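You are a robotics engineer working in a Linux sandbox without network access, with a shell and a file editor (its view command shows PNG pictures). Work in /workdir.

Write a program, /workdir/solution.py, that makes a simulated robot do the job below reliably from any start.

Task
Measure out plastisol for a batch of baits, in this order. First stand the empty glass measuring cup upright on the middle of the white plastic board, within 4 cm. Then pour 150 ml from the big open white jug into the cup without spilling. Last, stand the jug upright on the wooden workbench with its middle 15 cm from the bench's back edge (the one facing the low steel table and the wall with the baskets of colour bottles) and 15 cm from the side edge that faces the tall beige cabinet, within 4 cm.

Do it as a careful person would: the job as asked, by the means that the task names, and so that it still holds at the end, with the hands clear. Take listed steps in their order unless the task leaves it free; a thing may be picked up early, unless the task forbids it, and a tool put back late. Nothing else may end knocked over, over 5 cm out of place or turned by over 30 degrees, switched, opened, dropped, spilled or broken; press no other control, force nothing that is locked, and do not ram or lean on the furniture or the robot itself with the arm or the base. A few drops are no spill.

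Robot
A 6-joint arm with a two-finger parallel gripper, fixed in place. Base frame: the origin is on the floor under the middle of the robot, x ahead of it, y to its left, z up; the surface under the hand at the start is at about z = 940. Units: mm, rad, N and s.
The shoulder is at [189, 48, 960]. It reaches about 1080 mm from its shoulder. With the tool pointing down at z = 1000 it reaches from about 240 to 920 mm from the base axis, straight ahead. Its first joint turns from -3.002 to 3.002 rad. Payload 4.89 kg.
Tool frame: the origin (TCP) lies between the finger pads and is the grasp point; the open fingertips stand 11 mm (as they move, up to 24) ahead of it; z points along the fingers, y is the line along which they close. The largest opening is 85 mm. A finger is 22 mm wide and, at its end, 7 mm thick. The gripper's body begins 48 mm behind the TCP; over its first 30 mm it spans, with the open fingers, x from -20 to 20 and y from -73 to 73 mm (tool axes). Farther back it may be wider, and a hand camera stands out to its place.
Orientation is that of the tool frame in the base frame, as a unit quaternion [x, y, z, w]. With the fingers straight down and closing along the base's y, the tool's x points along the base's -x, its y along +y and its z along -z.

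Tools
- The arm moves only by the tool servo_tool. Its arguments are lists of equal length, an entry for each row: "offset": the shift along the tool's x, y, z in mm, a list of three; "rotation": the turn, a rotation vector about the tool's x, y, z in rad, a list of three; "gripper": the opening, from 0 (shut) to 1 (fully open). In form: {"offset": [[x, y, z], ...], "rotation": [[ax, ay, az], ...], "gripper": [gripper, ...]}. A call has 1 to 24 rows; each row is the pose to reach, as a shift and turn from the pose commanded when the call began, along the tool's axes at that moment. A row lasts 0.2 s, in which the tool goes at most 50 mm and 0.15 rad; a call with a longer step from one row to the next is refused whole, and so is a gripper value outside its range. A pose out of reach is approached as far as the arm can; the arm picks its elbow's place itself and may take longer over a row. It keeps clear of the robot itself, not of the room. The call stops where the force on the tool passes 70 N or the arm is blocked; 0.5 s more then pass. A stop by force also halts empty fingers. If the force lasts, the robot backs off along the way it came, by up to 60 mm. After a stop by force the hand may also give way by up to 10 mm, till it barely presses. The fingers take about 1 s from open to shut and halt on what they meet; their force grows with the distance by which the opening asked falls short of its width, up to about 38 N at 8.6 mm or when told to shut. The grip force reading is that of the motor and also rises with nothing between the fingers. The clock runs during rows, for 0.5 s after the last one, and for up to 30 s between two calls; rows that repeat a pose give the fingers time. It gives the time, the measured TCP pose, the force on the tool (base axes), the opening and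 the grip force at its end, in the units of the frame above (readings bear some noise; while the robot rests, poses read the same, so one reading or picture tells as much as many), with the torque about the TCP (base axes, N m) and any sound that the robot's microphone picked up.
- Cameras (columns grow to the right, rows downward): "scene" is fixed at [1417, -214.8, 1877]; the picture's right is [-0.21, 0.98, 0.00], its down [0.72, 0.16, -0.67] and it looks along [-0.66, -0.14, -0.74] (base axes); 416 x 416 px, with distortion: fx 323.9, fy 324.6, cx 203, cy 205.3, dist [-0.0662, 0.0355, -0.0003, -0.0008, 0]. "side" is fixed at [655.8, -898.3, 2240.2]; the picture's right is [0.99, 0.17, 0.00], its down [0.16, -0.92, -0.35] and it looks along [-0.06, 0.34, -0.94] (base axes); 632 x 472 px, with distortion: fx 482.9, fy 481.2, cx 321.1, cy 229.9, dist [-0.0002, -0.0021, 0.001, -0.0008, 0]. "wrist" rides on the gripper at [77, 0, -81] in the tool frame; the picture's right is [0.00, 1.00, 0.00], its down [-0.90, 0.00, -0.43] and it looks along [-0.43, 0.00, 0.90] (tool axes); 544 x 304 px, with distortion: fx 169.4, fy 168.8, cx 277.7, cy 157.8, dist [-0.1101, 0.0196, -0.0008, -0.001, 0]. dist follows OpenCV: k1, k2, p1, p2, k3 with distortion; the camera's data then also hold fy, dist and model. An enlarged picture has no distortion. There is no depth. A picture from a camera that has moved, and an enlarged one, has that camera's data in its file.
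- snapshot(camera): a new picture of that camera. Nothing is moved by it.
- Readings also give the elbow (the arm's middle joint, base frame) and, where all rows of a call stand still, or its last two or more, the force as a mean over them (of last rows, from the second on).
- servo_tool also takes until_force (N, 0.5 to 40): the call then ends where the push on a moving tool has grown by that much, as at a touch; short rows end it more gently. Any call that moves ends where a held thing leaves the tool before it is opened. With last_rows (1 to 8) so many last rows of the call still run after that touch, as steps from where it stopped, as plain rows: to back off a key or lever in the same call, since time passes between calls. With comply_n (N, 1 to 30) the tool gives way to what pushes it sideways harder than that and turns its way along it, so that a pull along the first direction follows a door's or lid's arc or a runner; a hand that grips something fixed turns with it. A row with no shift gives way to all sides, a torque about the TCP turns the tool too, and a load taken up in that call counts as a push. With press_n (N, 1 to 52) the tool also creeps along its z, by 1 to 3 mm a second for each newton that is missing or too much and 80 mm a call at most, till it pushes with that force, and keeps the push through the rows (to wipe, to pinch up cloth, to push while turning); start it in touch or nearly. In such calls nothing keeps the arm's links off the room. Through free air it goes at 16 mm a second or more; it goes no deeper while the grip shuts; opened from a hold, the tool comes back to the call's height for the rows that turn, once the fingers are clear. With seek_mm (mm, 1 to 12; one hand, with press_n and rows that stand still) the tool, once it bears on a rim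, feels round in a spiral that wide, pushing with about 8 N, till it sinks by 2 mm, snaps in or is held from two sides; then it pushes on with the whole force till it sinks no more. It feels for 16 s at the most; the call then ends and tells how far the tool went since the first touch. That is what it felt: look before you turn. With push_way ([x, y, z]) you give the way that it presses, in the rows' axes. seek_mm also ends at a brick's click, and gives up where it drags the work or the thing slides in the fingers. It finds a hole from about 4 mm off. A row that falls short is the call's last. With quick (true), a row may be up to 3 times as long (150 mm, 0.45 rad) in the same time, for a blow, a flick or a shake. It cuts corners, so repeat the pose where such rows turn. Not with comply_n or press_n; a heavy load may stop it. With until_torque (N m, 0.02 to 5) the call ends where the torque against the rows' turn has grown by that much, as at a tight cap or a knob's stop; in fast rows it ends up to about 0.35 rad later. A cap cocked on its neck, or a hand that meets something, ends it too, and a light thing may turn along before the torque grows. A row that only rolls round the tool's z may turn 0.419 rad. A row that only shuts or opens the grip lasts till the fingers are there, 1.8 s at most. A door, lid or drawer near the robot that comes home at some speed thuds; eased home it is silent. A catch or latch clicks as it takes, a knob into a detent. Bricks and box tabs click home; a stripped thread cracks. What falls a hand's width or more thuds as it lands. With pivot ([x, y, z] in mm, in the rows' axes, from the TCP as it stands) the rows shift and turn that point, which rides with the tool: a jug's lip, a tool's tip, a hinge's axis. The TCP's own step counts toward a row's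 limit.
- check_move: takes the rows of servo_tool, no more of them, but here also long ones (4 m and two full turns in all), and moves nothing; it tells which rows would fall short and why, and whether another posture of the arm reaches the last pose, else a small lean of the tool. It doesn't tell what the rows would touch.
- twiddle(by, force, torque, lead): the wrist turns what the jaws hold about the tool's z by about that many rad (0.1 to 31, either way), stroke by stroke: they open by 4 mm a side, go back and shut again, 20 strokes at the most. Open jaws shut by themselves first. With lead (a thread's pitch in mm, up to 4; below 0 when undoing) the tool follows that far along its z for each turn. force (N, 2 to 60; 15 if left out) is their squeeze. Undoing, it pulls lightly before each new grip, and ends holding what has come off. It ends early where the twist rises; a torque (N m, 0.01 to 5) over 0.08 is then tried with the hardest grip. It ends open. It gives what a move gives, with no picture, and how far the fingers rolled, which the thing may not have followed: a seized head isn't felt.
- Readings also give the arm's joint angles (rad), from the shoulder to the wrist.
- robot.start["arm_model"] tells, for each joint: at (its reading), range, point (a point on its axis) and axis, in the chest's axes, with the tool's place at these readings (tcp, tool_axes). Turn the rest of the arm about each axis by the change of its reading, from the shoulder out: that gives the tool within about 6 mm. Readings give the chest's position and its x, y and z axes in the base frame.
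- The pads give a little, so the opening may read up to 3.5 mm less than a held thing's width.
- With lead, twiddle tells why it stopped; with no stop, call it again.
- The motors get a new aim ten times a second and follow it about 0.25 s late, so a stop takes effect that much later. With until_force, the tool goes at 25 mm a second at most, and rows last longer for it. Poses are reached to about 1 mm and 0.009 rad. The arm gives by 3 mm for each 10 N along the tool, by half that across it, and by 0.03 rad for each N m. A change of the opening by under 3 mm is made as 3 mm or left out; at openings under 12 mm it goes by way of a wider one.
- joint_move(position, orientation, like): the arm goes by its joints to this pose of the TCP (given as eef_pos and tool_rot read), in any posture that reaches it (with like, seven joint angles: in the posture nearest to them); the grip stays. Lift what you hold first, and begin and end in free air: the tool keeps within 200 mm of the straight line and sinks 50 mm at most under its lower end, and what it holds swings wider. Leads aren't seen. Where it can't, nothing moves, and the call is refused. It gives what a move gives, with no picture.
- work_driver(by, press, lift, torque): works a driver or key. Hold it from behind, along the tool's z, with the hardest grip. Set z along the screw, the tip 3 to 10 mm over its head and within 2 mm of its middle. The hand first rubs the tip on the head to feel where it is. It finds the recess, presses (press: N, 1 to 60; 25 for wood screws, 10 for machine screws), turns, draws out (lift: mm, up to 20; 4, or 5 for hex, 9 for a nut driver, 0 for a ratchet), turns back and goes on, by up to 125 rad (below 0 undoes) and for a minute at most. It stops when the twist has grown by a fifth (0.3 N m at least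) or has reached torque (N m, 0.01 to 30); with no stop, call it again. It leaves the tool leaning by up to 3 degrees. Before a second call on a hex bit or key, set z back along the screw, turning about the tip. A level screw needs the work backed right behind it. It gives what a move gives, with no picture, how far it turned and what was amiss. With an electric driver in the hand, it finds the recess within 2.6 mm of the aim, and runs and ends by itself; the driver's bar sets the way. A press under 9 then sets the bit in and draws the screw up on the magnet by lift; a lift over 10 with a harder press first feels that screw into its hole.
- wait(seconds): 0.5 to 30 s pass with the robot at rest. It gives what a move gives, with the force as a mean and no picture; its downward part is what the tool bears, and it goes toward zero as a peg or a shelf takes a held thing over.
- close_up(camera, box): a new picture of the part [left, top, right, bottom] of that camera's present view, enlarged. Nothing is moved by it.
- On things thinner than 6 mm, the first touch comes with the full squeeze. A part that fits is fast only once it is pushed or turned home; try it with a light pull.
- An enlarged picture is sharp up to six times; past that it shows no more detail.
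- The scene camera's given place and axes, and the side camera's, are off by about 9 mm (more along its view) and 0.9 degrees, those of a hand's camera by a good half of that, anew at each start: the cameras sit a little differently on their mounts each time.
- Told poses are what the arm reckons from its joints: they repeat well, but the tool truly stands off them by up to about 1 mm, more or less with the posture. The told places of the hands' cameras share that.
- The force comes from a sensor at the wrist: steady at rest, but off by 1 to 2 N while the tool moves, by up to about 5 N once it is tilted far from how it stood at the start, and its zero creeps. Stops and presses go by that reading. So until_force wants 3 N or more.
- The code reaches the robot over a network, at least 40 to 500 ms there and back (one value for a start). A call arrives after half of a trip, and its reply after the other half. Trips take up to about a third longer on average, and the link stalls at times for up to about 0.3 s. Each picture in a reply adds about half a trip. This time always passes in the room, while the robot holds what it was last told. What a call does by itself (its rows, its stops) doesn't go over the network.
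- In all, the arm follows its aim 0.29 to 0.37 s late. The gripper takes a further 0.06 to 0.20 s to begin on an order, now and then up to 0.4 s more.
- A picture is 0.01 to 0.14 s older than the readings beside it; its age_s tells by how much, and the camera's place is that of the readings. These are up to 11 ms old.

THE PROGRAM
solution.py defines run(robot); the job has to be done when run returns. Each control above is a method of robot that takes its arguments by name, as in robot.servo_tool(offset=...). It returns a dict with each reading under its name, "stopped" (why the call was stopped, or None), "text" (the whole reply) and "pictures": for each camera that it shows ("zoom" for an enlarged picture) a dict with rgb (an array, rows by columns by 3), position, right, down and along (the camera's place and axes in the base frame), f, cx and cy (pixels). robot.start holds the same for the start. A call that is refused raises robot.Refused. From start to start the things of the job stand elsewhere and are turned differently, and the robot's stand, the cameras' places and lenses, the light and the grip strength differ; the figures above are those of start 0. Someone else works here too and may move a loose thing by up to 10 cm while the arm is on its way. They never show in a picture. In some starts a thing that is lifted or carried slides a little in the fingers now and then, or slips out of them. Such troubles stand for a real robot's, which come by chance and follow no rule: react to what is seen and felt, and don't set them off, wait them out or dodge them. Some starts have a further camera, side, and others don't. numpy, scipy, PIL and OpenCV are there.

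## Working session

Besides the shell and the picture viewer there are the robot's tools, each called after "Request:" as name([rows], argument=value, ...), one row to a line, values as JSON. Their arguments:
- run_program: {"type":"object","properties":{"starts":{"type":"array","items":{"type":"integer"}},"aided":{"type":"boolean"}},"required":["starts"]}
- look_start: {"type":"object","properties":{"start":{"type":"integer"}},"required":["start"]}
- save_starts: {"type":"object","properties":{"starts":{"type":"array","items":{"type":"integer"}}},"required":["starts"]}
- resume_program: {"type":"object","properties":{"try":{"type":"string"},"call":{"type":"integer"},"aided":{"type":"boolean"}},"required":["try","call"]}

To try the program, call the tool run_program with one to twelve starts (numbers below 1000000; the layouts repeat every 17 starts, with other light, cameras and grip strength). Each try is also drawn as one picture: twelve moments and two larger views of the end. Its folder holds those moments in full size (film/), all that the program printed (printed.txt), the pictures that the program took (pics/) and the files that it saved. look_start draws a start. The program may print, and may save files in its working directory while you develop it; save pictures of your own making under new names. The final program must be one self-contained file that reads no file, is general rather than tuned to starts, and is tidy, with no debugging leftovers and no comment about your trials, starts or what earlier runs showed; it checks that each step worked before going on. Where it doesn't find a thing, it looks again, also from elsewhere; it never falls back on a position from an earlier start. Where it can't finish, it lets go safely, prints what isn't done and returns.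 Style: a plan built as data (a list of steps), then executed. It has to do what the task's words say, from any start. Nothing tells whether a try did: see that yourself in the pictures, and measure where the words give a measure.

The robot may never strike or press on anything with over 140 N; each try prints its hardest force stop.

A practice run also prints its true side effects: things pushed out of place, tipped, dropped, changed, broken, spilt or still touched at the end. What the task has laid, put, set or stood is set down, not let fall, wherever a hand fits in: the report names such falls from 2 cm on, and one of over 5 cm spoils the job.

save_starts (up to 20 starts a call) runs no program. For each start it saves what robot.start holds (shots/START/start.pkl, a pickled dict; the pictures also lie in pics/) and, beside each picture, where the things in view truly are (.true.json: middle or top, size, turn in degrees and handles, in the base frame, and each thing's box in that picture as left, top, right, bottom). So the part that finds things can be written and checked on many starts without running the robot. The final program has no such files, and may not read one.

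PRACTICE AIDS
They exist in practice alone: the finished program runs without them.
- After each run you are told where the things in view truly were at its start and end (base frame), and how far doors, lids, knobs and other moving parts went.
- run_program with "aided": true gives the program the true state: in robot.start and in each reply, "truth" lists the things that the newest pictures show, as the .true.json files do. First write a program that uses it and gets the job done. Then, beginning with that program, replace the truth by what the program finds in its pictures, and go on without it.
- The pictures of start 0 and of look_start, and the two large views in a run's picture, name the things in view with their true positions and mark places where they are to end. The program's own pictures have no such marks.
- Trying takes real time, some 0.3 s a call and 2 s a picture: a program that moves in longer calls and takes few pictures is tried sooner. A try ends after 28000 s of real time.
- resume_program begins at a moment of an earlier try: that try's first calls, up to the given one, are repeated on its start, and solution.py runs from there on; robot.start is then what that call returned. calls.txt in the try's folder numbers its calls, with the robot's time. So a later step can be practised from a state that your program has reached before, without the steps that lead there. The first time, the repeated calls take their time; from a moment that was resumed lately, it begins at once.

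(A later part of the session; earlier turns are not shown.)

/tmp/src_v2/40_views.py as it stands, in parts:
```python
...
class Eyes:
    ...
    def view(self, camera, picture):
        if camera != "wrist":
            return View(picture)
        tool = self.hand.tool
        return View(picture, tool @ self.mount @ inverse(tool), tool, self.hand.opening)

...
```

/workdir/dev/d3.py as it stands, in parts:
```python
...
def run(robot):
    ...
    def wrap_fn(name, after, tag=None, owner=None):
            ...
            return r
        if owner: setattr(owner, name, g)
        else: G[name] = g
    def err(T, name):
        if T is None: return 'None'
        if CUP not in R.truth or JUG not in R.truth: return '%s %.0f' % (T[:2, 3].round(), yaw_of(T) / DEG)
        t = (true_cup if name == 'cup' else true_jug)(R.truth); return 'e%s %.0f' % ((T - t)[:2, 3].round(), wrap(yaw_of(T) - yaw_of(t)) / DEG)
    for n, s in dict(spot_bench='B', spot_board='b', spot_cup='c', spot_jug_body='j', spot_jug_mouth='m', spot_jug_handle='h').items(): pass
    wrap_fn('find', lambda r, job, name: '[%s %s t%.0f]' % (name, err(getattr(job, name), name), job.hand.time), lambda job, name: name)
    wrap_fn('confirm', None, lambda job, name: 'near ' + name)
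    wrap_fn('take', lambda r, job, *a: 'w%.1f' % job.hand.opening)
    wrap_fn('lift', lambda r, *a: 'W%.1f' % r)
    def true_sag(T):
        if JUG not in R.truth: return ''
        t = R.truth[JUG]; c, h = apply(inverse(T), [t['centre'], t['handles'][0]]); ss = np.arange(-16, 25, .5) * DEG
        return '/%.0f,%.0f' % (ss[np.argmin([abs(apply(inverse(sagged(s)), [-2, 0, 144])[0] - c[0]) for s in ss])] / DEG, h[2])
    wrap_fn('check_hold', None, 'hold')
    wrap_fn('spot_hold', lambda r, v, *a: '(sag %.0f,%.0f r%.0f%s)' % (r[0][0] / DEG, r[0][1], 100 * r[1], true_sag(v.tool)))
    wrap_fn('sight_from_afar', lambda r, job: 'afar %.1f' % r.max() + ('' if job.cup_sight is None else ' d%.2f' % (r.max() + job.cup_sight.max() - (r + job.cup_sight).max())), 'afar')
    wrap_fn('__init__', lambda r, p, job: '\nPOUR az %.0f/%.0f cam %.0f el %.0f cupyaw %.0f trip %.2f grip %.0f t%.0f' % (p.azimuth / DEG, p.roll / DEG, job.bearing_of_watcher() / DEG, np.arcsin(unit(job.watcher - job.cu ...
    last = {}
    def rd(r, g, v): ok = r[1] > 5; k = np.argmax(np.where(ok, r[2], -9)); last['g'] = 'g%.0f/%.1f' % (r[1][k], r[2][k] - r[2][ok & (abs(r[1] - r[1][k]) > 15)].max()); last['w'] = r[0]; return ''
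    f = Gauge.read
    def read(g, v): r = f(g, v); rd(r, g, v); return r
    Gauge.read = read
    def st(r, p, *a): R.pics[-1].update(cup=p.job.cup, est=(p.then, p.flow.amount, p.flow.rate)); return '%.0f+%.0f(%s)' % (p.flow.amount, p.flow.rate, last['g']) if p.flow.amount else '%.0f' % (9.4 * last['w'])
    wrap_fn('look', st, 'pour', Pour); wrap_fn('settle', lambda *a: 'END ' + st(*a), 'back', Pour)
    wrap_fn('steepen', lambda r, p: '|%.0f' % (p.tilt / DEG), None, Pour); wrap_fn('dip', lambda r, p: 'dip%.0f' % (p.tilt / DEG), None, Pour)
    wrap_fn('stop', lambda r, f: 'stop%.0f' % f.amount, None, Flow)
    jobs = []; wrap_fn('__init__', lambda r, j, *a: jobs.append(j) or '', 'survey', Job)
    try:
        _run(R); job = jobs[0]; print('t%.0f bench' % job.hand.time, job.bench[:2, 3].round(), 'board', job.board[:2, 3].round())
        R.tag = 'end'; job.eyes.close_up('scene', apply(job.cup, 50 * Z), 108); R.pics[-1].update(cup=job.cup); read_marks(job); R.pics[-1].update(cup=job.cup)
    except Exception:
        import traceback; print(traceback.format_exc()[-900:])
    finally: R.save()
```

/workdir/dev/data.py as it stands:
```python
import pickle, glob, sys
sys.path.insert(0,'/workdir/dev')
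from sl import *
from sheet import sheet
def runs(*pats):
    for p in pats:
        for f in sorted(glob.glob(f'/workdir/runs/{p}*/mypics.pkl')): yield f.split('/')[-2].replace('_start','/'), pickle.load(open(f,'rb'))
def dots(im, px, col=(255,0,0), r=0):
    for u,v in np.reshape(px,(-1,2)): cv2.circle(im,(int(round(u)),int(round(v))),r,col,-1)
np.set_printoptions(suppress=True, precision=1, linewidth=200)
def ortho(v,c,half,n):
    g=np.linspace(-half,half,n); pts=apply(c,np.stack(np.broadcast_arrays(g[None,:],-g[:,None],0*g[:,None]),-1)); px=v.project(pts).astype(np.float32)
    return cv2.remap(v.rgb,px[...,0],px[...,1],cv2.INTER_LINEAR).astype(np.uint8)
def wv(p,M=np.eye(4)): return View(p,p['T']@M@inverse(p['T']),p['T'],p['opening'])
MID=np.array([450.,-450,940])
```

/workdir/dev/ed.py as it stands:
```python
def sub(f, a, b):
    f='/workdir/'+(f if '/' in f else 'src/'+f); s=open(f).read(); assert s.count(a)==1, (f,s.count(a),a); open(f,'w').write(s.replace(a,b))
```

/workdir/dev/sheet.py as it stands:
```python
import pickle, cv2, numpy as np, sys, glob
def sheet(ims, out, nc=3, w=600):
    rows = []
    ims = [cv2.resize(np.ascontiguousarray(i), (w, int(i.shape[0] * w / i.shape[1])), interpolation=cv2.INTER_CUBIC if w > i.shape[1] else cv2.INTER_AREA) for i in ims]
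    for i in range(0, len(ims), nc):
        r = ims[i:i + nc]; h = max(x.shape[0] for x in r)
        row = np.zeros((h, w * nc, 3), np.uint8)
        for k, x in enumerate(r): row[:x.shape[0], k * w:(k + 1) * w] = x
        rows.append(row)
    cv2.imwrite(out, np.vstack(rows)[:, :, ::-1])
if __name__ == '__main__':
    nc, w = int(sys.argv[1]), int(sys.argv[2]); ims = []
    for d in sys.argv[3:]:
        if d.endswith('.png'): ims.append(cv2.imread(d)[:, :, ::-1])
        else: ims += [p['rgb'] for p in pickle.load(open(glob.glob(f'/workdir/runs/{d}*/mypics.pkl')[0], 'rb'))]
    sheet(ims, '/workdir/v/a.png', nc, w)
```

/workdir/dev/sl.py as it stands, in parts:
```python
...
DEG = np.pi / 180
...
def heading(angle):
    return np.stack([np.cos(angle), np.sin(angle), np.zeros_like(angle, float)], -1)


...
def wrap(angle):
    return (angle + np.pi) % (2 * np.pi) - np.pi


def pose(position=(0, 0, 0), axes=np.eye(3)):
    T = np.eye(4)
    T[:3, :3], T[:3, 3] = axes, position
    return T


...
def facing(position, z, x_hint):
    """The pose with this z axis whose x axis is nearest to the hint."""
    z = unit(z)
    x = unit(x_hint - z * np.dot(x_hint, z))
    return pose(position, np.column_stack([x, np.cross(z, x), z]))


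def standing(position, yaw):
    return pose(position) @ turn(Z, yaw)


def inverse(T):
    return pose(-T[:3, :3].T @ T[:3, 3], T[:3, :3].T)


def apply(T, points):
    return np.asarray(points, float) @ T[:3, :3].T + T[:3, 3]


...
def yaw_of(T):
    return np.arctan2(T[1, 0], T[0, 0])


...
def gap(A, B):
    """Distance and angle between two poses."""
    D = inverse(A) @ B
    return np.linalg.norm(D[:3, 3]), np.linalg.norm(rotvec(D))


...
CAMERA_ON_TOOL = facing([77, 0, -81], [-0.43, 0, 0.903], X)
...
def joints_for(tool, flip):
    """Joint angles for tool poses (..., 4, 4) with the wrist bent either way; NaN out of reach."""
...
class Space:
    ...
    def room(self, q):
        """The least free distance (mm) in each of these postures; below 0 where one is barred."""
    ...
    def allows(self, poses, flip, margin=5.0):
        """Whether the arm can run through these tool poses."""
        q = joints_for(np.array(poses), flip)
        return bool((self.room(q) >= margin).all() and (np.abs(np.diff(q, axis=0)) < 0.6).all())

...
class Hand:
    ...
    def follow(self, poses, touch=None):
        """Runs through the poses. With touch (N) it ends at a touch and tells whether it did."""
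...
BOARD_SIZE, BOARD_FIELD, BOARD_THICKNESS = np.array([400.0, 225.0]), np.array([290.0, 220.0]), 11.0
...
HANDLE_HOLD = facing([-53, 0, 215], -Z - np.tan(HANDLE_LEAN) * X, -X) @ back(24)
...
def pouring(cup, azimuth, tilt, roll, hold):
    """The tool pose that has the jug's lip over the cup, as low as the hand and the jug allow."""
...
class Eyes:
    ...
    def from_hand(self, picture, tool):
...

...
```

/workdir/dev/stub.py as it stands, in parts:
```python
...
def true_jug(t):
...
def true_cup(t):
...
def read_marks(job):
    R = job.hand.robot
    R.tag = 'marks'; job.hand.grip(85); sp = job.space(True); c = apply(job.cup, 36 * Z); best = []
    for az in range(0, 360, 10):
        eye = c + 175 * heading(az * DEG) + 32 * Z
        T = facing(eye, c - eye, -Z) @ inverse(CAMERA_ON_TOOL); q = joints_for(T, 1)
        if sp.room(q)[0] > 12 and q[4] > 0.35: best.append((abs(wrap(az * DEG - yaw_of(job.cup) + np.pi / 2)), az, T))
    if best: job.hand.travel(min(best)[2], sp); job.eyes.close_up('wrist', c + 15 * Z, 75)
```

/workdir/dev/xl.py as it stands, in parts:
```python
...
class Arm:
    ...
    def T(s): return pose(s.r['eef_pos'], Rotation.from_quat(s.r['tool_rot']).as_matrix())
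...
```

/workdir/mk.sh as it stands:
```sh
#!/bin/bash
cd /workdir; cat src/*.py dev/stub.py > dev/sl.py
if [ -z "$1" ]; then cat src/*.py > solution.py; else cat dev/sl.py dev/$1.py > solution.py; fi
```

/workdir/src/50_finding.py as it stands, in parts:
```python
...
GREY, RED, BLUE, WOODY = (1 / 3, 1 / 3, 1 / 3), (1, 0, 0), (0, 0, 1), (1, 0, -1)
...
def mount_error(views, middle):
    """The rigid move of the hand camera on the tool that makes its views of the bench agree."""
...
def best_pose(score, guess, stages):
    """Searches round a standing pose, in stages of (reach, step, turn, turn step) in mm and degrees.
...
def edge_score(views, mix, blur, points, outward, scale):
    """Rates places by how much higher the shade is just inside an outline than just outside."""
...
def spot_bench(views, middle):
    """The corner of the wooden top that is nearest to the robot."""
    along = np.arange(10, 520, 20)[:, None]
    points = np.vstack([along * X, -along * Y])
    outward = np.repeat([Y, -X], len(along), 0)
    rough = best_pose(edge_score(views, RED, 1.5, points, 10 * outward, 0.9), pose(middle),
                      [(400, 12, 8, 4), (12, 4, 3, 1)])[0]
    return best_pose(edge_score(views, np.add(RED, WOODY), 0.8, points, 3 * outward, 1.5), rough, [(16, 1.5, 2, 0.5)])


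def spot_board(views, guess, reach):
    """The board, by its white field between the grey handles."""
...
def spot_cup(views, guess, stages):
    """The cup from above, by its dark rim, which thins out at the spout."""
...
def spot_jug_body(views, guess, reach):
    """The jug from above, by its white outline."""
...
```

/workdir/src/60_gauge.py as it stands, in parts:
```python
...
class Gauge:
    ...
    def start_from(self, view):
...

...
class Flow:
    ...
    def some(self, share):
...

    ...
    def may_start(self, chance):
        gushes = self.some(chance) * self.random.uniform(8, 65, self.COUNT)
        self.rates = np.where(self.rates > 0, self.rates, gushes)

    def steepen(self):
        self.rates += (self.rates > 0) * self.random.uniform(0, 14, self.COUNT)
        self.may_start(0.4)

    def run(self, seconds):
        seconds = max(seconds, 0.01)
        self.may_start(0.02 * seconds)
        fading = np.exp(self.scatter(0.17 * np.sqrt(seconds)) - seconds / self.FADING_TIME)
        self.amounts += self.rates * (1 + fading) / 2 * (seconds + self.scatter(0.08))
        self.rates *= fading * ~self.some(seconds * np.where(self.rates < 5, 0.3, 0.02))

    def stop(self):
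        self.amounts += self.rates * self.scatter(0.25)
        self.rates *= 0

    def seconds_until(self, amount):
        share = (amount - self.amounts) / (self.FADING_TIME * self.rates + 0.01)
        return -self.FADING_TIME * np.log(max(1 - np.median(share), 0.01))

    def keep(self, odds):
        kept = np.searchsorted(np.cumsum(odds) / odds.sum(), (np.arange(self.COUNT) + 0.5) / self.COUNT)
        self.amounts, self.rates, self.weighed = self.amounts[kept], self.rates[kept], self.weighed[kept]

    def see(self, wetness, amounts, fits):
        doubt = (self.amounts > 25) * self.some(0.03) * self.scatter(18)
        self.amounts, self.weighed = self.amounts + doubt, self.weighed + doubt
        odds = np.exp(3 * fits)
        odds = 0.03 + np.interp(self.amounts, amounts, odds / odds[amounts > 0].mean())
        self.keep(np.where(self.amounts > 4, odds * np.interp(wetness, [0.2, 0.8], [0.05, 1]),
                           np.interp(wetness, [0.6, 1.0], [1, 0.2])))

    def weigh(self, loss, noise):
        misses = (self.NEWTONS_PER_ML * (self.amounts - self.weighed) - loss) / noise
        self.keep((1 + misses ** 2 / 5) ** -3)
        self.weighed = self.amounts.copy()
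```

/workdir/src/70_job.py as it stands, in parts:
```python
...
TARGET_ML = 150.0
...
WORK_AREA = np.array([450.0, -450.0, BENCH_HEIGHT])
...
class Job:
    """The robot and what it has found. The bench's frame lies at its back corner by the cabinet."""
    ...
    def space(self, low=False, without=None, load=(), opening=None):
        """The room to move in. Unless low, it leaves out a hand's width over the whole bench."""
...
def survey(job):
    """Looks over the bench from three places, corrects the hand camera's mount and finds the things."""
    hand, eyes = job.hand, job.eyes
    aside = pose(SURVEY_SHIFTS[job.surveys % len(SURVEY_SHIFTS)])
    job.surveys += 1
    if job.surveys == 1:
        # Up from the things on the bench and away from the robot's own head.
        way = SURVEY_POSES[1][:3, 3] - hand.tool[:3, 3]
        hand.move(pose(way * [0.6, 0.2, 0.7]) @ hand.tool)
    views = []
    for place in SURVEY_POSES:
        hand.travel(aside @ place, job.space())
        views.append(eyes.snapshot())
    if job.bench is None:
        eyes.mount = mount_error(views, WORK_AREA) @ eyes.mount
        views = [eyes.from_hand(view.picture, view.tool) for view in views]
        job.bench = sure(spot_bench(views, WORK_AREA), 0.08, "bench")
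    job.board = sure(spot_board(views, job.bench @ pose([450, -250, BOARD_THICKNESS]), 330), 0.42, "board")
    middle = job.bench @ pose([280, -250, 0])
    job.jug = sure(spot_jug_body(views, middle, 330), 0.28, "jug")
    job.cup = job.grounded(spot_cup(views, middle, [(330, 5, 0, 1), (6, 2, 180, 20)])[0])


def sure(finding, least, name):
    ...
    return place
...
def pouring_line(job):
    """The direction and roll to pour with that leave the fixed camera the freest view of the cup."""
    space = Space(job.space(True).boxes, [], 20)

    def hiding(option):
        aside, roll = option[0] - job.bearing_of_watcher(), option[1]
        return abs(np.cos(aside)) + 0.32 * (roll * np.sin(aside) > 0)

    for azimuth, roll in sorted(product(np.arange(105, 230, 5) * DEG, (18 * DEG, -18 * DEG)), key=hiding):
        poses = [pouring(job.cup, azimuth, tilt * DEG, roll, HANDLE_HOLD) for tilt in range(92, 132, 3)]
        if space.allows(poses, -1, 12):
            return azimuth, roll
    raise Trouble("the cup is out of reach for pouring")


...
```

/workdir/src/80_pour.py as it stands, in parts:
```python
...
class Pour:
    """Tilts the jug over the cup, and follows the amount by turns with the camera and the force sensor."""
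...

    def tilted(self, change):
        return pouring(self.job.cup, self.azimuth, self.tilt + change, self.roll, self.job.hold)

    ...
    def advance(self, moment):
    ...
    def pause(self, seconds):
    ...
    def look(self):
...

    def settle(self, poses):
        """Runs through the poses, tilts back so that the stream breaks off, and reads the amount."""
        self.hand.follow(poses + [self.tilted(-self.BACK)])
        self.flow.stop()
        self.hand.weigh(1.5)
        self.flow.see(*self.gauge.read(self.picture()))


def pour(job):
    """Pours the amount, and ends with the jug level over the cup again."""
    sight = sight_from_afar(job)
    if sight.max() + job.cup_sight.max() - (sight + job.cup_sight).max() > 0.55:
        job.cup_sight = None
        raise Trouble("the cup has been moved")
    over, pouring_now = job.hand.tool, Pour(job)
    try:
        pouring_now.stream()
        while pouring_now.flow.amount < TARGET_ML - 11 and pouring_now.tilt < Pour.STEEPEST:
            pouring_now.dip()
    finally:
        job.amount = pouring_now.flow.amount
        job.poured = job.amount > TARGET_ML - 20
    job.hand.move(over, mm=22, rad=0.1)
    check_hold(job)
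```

```bash
cd /workdir/dev && python3 - <<'EOF'
from ed import sub
sub('50_finding.py','''    along = np.arange(10, 520, 20)[:, None]
    points = np.vstack([along * X, -along * Y])
    outward = np.repeat([Y, -X], len(along), 0)
    rough = best_pose(edge_score(views, RED, 1.5, points, 10 * outward, 0.9), pose(middle),
                      [(400, 12, 8, 4), (12, 4, 3, 1)])[0]
    return best_pose(edge_score(views, np.add(RED, WOODY), 0.8, points, 3 * outward, 1.5), rough, [(16, 1.5, 2, 0.5)])
''','''    along, wood = np.arange(10, 600, 20)[:, None], np.add(RED, WOODY)
    edge = best_pose(edge_score(views, RED, 1.5, along * X, 10 * Y, 0.9), pose(middle), [(400, 10, 8, 2)])[0]
    spots = apply(edge, np.arange(-800, 300, 4)[:, None, None] * X)
    spots = spots[np.abs(spots[:, 0, 0] - middle[0]) < 420]
    sides = edge_score(views, wood, 1.5, -along * Y, -10 * X, 1.2)(spots, yaw_of(edge))
    corner = standing(spots[np.argmax(sides), 0], yaw_of(edge))
    points, outward = np.vstack([along * X, -along * Y]), np.repeat([Y, -X], len(along), 0)
    corner = best_pose(edge_score(views, wood, 1.2, points, 7 * outward, 1.5), corner, [(32, 4, 4, 1)])[0]
    return best_pose(edge_score(views, wood, 0.8, points, 3 * outward, 1.5), corner, [(12, 1.5, 2, 0.5)])
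''')
sub('70_job.py','''    if job.bench is None:
        eyes.mount = mount_error(views, WORK_AREA) @ eyes.mount
        views = [eyes.from_hand(view.picture, view.tool) for view in views]
        job.bench = sure(spot_bench(views, WORK_AREA), 0.08, "bench")
    job.board = sure(spot_board(views, job.bench @ pose([450, -250, BOARD_THICKNESS]), 330), 0.42, "board")
    middle = job.bench @ pose([280, -250, 0])
    job.jug = sure(spot_jug_body(views, middle, 330), 0.28, "jug")
''','''    bench = job.bench
    if bench is None:
        eyes.mount = mount_error(views, WORK_AREA) @ eyes.mount
        views = [eyes.from_hand(view.picture, view.tool) for view in views]
        bench = sure(spot_bench(views, WORK_AREA), 0.08, "bench")
    job.board = sure(spot_board(views, bench @ pose([450, -250, BOARD_THICKNESS]), 330), 0.42, "board")
    middle = bench @ pose([280, -250, 0])
    job.jug = sure(spot_jug_body(views, middle, 330), 0.28, "jug")
    job.bench = bench
''')
EOF
cd ..; ./mk.sh d3; cd dev; cat > b3.py <<'EOF'
from data import *
S=pickle.load(open('surveys.pkl','rb')); o=[]
for n,P,M in S:
    V=[wv(p,M) for p in P]; T=P[-1]['truth']; t=np.array(T['workbench top']['top'])+[-490,380,0]
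    b,r=spot_bench(V,MID); bo,rb=spot_board(V,b@pose([450,-250,11]),330); m=b@pose([280,-250,0]); j,rj=spot_jug_body(V,m,330)
    c,rc=spot_cup(V,m,[(330,5,0,1),(6,2,180,20)])
    e=[*(b[:2,3]-t[:2]),yaw_of(b)/DEG,r,np.linalg.norm(bo[:2,3]-T['white board']['top'][:2]),rb,gap(j,true_jug(T))[0],rj,gap(c,true_cup(T))[0],rc]; o.append(e)
    if max(e[4],e[6],e[8])>15: print(n,np.round(e,2).tolist())
o=np.array(o); print(o.min(0).round(2).tolist(),o.max(0).round(2).tolist())
EOF
python3 b3.py
```

```text
[-18.87, -12.26, 0.0, 0.16, 0.11, 0.62, 0.15, 0.47, 0.06, 0.07] [2.65, -1.5, 1.5, 0.25, 4.27, 0.76, 2.93, 0.7, 4.17, 0.39]
```

```bash
cd /workdir/dev && cat > b2.py <<'EOF'
from data import *
S=pickle.load(open('surveys.pkl','rb')); out={}
for n,P,M in S:
    views=[wv(p,M) for p in P]; t=np.array(P[-1]['truth']['workbench top']['top'])+[-490,380,0]; middle=MID
    along, wood = np.arange(10, 560, 20)[:, None], np.add(RED, WOODY)
    edge = best_pose(edge_score(views, RED, 1.5, along * X, 10 * Y, 0.9), pose(middle), [(400, 10, 8, 2)])[0]
    spots = apply(edge, np.arange(-800, 300, 4)[:, None, None] * X)
    spots = spots[np.abs(spots[:, 0, 0] - middle[0]) < 420]
    sides = edge_score(views, wood, 1.5, -along * Y, -10 * X, 1.2)(spots, yaw_of(edge))
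    c0 = standing(spots[np.argmax(sides), 0], yaw_of(edge))
    points, outward = np.vstack([along * X, -along * Y]), np.repeat([Y, -X], len(along), 0)
    def rec(k,b): out.setdefault(k,[]).append([*(b[:2,3]-t[:2]),yaw_of(b)/DEG])
    rec('rough',c0)
    for k,mix,sc in (('wood',wood,1.5),('w2',(1.5,0,-1),1.2),('red',RED,1.0)):
        c=best_pose(edge_score(views, mix, 1.0, points, 4 * outward, sc), c0, [(27, 3, 3, .75)])[0]; rec(k+'1',c)
        c=best_pose(edge_score(views, mix, 0.8, points, 3 * outward, sc), c, [(4.5, 1.5, 1, .25)])[0]; rec(k+'2',c)
for k,v in out.items(): v=np.array(v); print(k,np.round(v.min(0),1).tolist(),np.round(np.median(v,0),1).tolist(),np.round(v.max(0),1).tolist())
EOF
python3 b2.py
```

```text
rough [-17.8, -19.8, 0.0] [-9.8, -18.7, 2.0] [2.0, 0.0, 2.0]
wood1 [-15.9, -9.2, -0.2] [-0.8, -6.4, 0.5] [3.2, -1.1, 1.2]
wood2 [-17.4, -9.2, -0.0] [-0.8, -5.0, 0.5] [1.7, -1.5, 1.2]
w21 [-17.9, -11.4, 0.0] [-0.9, -3.9, 0.5] [3.2, 0.0, 2.0]
w22 [-19.3, -11.2, 0.0] [-1.1, -4.8, 0.5] [1.7, -1.5, 1.5]
red1 [-1.9, -7.6, -0.2] [3.1, -3.8, -0.2] [6.2, 0.2, 0.5]
red2 [0.2, -7.6, -0.5] [2.2, -4.5, 0.0] [4.7, -1.7, 0.5]
```

```bash
cd /workdir/dev && python3 - <<'EOF'
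from ed import sub
sub('50_finding.py','''    along, wood = np.arange(10, 600, 20)[:, None], np.add(RED, WOODY)
''','''    along = np.arange(10, 560, 20)[:, None]
''')
sub('50_finding.py','edge_score(views, wood, 1.5, -along','edge_score(views, np.add(RED, WOODY), 1.5, -along')
sub('50_finding.py','''    corner = best_pose(edge_score(views, wood, 1.2, points, 7 * outward, 1.5), corner, [(32, 4, 4, 1)])[0]
    return best_pose(edge_score(views, wood, 0.8, points, 3 * outward, 1.5), corner, [(12, 1.5, 2, 0.5)])
''','''    return best_pose(edge_score(views, RED, 0.9, points, 3.5 * outward, 1.0), corner,
                     [(27, 3, 3, 0.75), (4.5, 1.5, 1, 0.25)])
''')
sub('70_job.py','''        poses = [pouring(job.cup, azimuth, tilt * DEG, roll, HANDLE_HOLD) for tilt in range(92, 132, 3)]
        if space.allows(poses, -1, 12):
''','''        poses = [pouring(job.cup, azimuth, tilt * DEG, share * roll, HANDLE_HOLD)
                 for tilt in range(92, 132, 6) for share in (1, 0.2)]
        if space.allows(poses, -1, 12):
''')
s=open('../src/80_pour.py').read()
a=s.index('    def steepen(self):'); b=s.index('    def settle(')
s=s[:a]+'''    def steepen(self):
        self.tilt += self.STEP
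        self.hand.follow([self.tilted(0)])
        self.advance(self.hand.time - 0.85 + self.LAG)
        self.flow.swell()
        self.weighings, self.now = 0, self.hand.time + self.trip

    def coax(self):
        """Tilts further and rolls the jug to and fro, since liquid at rest clings and then gushes."""
        if self.flow.amounts.mean() < 1:
            self.gauge.start_from(self.view)
        self.tilt += self.STEP * (TARGET_ML - self.flow.amount) / 50
        self.hand.follow([self.tilted(0, share) for share in (0.6, 0.2, 0.2, 0.6, 1)])
        self.advance(self.hand.time - 0.9)
        self.flow.may_start(0.4)
        self.weighings, self.now = 0, self.hand.time + self.trip

    def stream(self):
        """Keeps the stream running, and tilts back just before the amount is reached."""
        while self.tilt < self.STEEPEST:
            left = self.then + self.flow.seconds_until(TARGET_ML) - self.now - self.LAG
            running = self.flow.rate > 1.5
            if left < max(self.picture_time, 0.3) + 0.1:
                self.pause(left)
                break
            if not running and self.flow.amount > TARGET_ML - 30:
                break
            if not running and self.weighings:
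                self.coax()
            elif running and left > 3.5 and self.flow.rate < (18 if self.weighings else 12):
                self.steepen()
            elif left > self.weighing_time + self.picture_time + 0.5:
                self.weigh()
            else:
                self.pause(0.3 - self.picture_time)
            self.look()
        self.advance(self.now + self.LAG)
        self.settle([])

    def dip(self):
        """Lets a splash more out."""
        if self.flow.rate < 15:
            self.tilt += self.STEP
            self.flow.swell()
        rows = int(np.clip(self.flow.seconds_until(TARGET_ML) / 0.2, 2, 8))
        self.flow.run(0.2 * rows)
        self.settle([self.tilted(-share * self.BACK) for share in (0.6, 0.2)] + [self.tilted(0)] * rows)

'''+s[b:]
s=s.replace('''    def tilted(self, change):
        return pouring(self.job.cup, self.azimuth, self.tilt + change, self.roll, self.job.hold)''','''    def tilted(self, change, roll_share=1.0):
        return pouring(self.job.cup, self.azimuth, self.tilt + change, roll_share * self.roll, self.job.hold)''')
s=s.replace('''        while pouring_now.flow.amount < TARGET_ML - 11 and pouring_now.tilt < Pour.STEEPEST:
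            pouring_now.dip()
''','''        for _ in range(5):
            if TARGET_ML - 60 < pouring_now.flow.amount < TARGET_ML - 10:
                pouring_now.dip()
''')
open('../src/80_pour.py','w').write(s)
sub('60_gauge.py','''    def steepen(self):
        self.rates += (self.rates > 0) * self.random.uniform(0, 14, self.COUNT)
        self.may_start(0.4)
''','''    def swell(self):
        self.rates += self.some(0.9) * self.random.uniform(0, 14, self.COUNT)
''')
sub('60_gauge.py','self.random.uniform(8, 65, self.COUNT)','self.random.triangular(2, 8, 65, self.COUNT)')
sub('60_gauge.py','np.interp(wetness, [0.6, 1.0], [1, 0.2])','np.interp(wetness, [0.4, 0.8], [1, 0.02])')
sub('dev/stub.py','eye = c + 175 * heading(az * DEG) + 32 * Z','eye = c + 215 * heading(az * DEG) + 25 * Z')
sub('dev/stub.py',"best.append((abs(wrap(az * DEG - yaw_of(job.cup) + np.pi / 2))","best.append((abs(np.cos(az * DEG - yaw_of(job.cup)))")
sub('dev/d3.py',"wrap_fn('dip',","wrap_fn('coax', lambda r, p: '~%.0f' % (p.tilt / DEG), None, Pour); wrap_fn('dip',")
sub('dev/d3.py',"    wrap_fn('spot_hold', lambda r, v, *a: '(sag %.0f,%.0f r%.0f%s)' % (r[0][0] / DEG, r[0][1], 100 * r[1], true_sag(v.tool)))","    wrap_fn('spot_hold', lambda r, v, *a: 's%.0f%s' % (r[0][0] / DEG, true_sag(v.tool)))")
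sub('dev/d3.py',"wrap_fn('find', lambda r, job, name: '[%s %s t%.0f]' % (name, err(getattr(job, name), name), job.hand.time),","wrap_fn('find', None,")
sub('dev/d3.py',"    wrap_fn('take', lambda r, job, *a: 'w%.1f' % job.hand.opening)\n","")
EOF
cd ..; ./mk.sh d3; cd dev; python3 - <<'EOF'
from data import *
class R: pass
r=R(); r.start=pickle.load(open('/workdir/shots/0/start.pkl','rb')); job=Job(r)
for bx,by in ((180,-250),(280,-300),(180,-200)):
  job.bench=pose([bx,by,940]); job.board=pose([bx+500,by-122,951]); job.cup=job.board; job.jug=pose([bx+150,by-150,940])
  sp=job.space(True,opening=85); c=apply(job.cup,36*Z); o=[]
  for az in range(0,360,20):
    eye = c + 215 * heading(az * DEG) + 25 * Z; T = facing(eye, c - eye, -Z) @ inverse(CAMERA_ON_TOOL); q = joints_for(T, 1); o.append((az,int(sp.room(q)[0])))
  print([x for x in o if x[1]>0])
EOF
```

```text
[(100, 18), (120, 33), (140, 13), (160, 6), (220, 3)]
[(100, 19), (120, 33), (140, 13)]
[(100, 12), (120, 33), (140, 13), (220, 2), (240, 8)]
```

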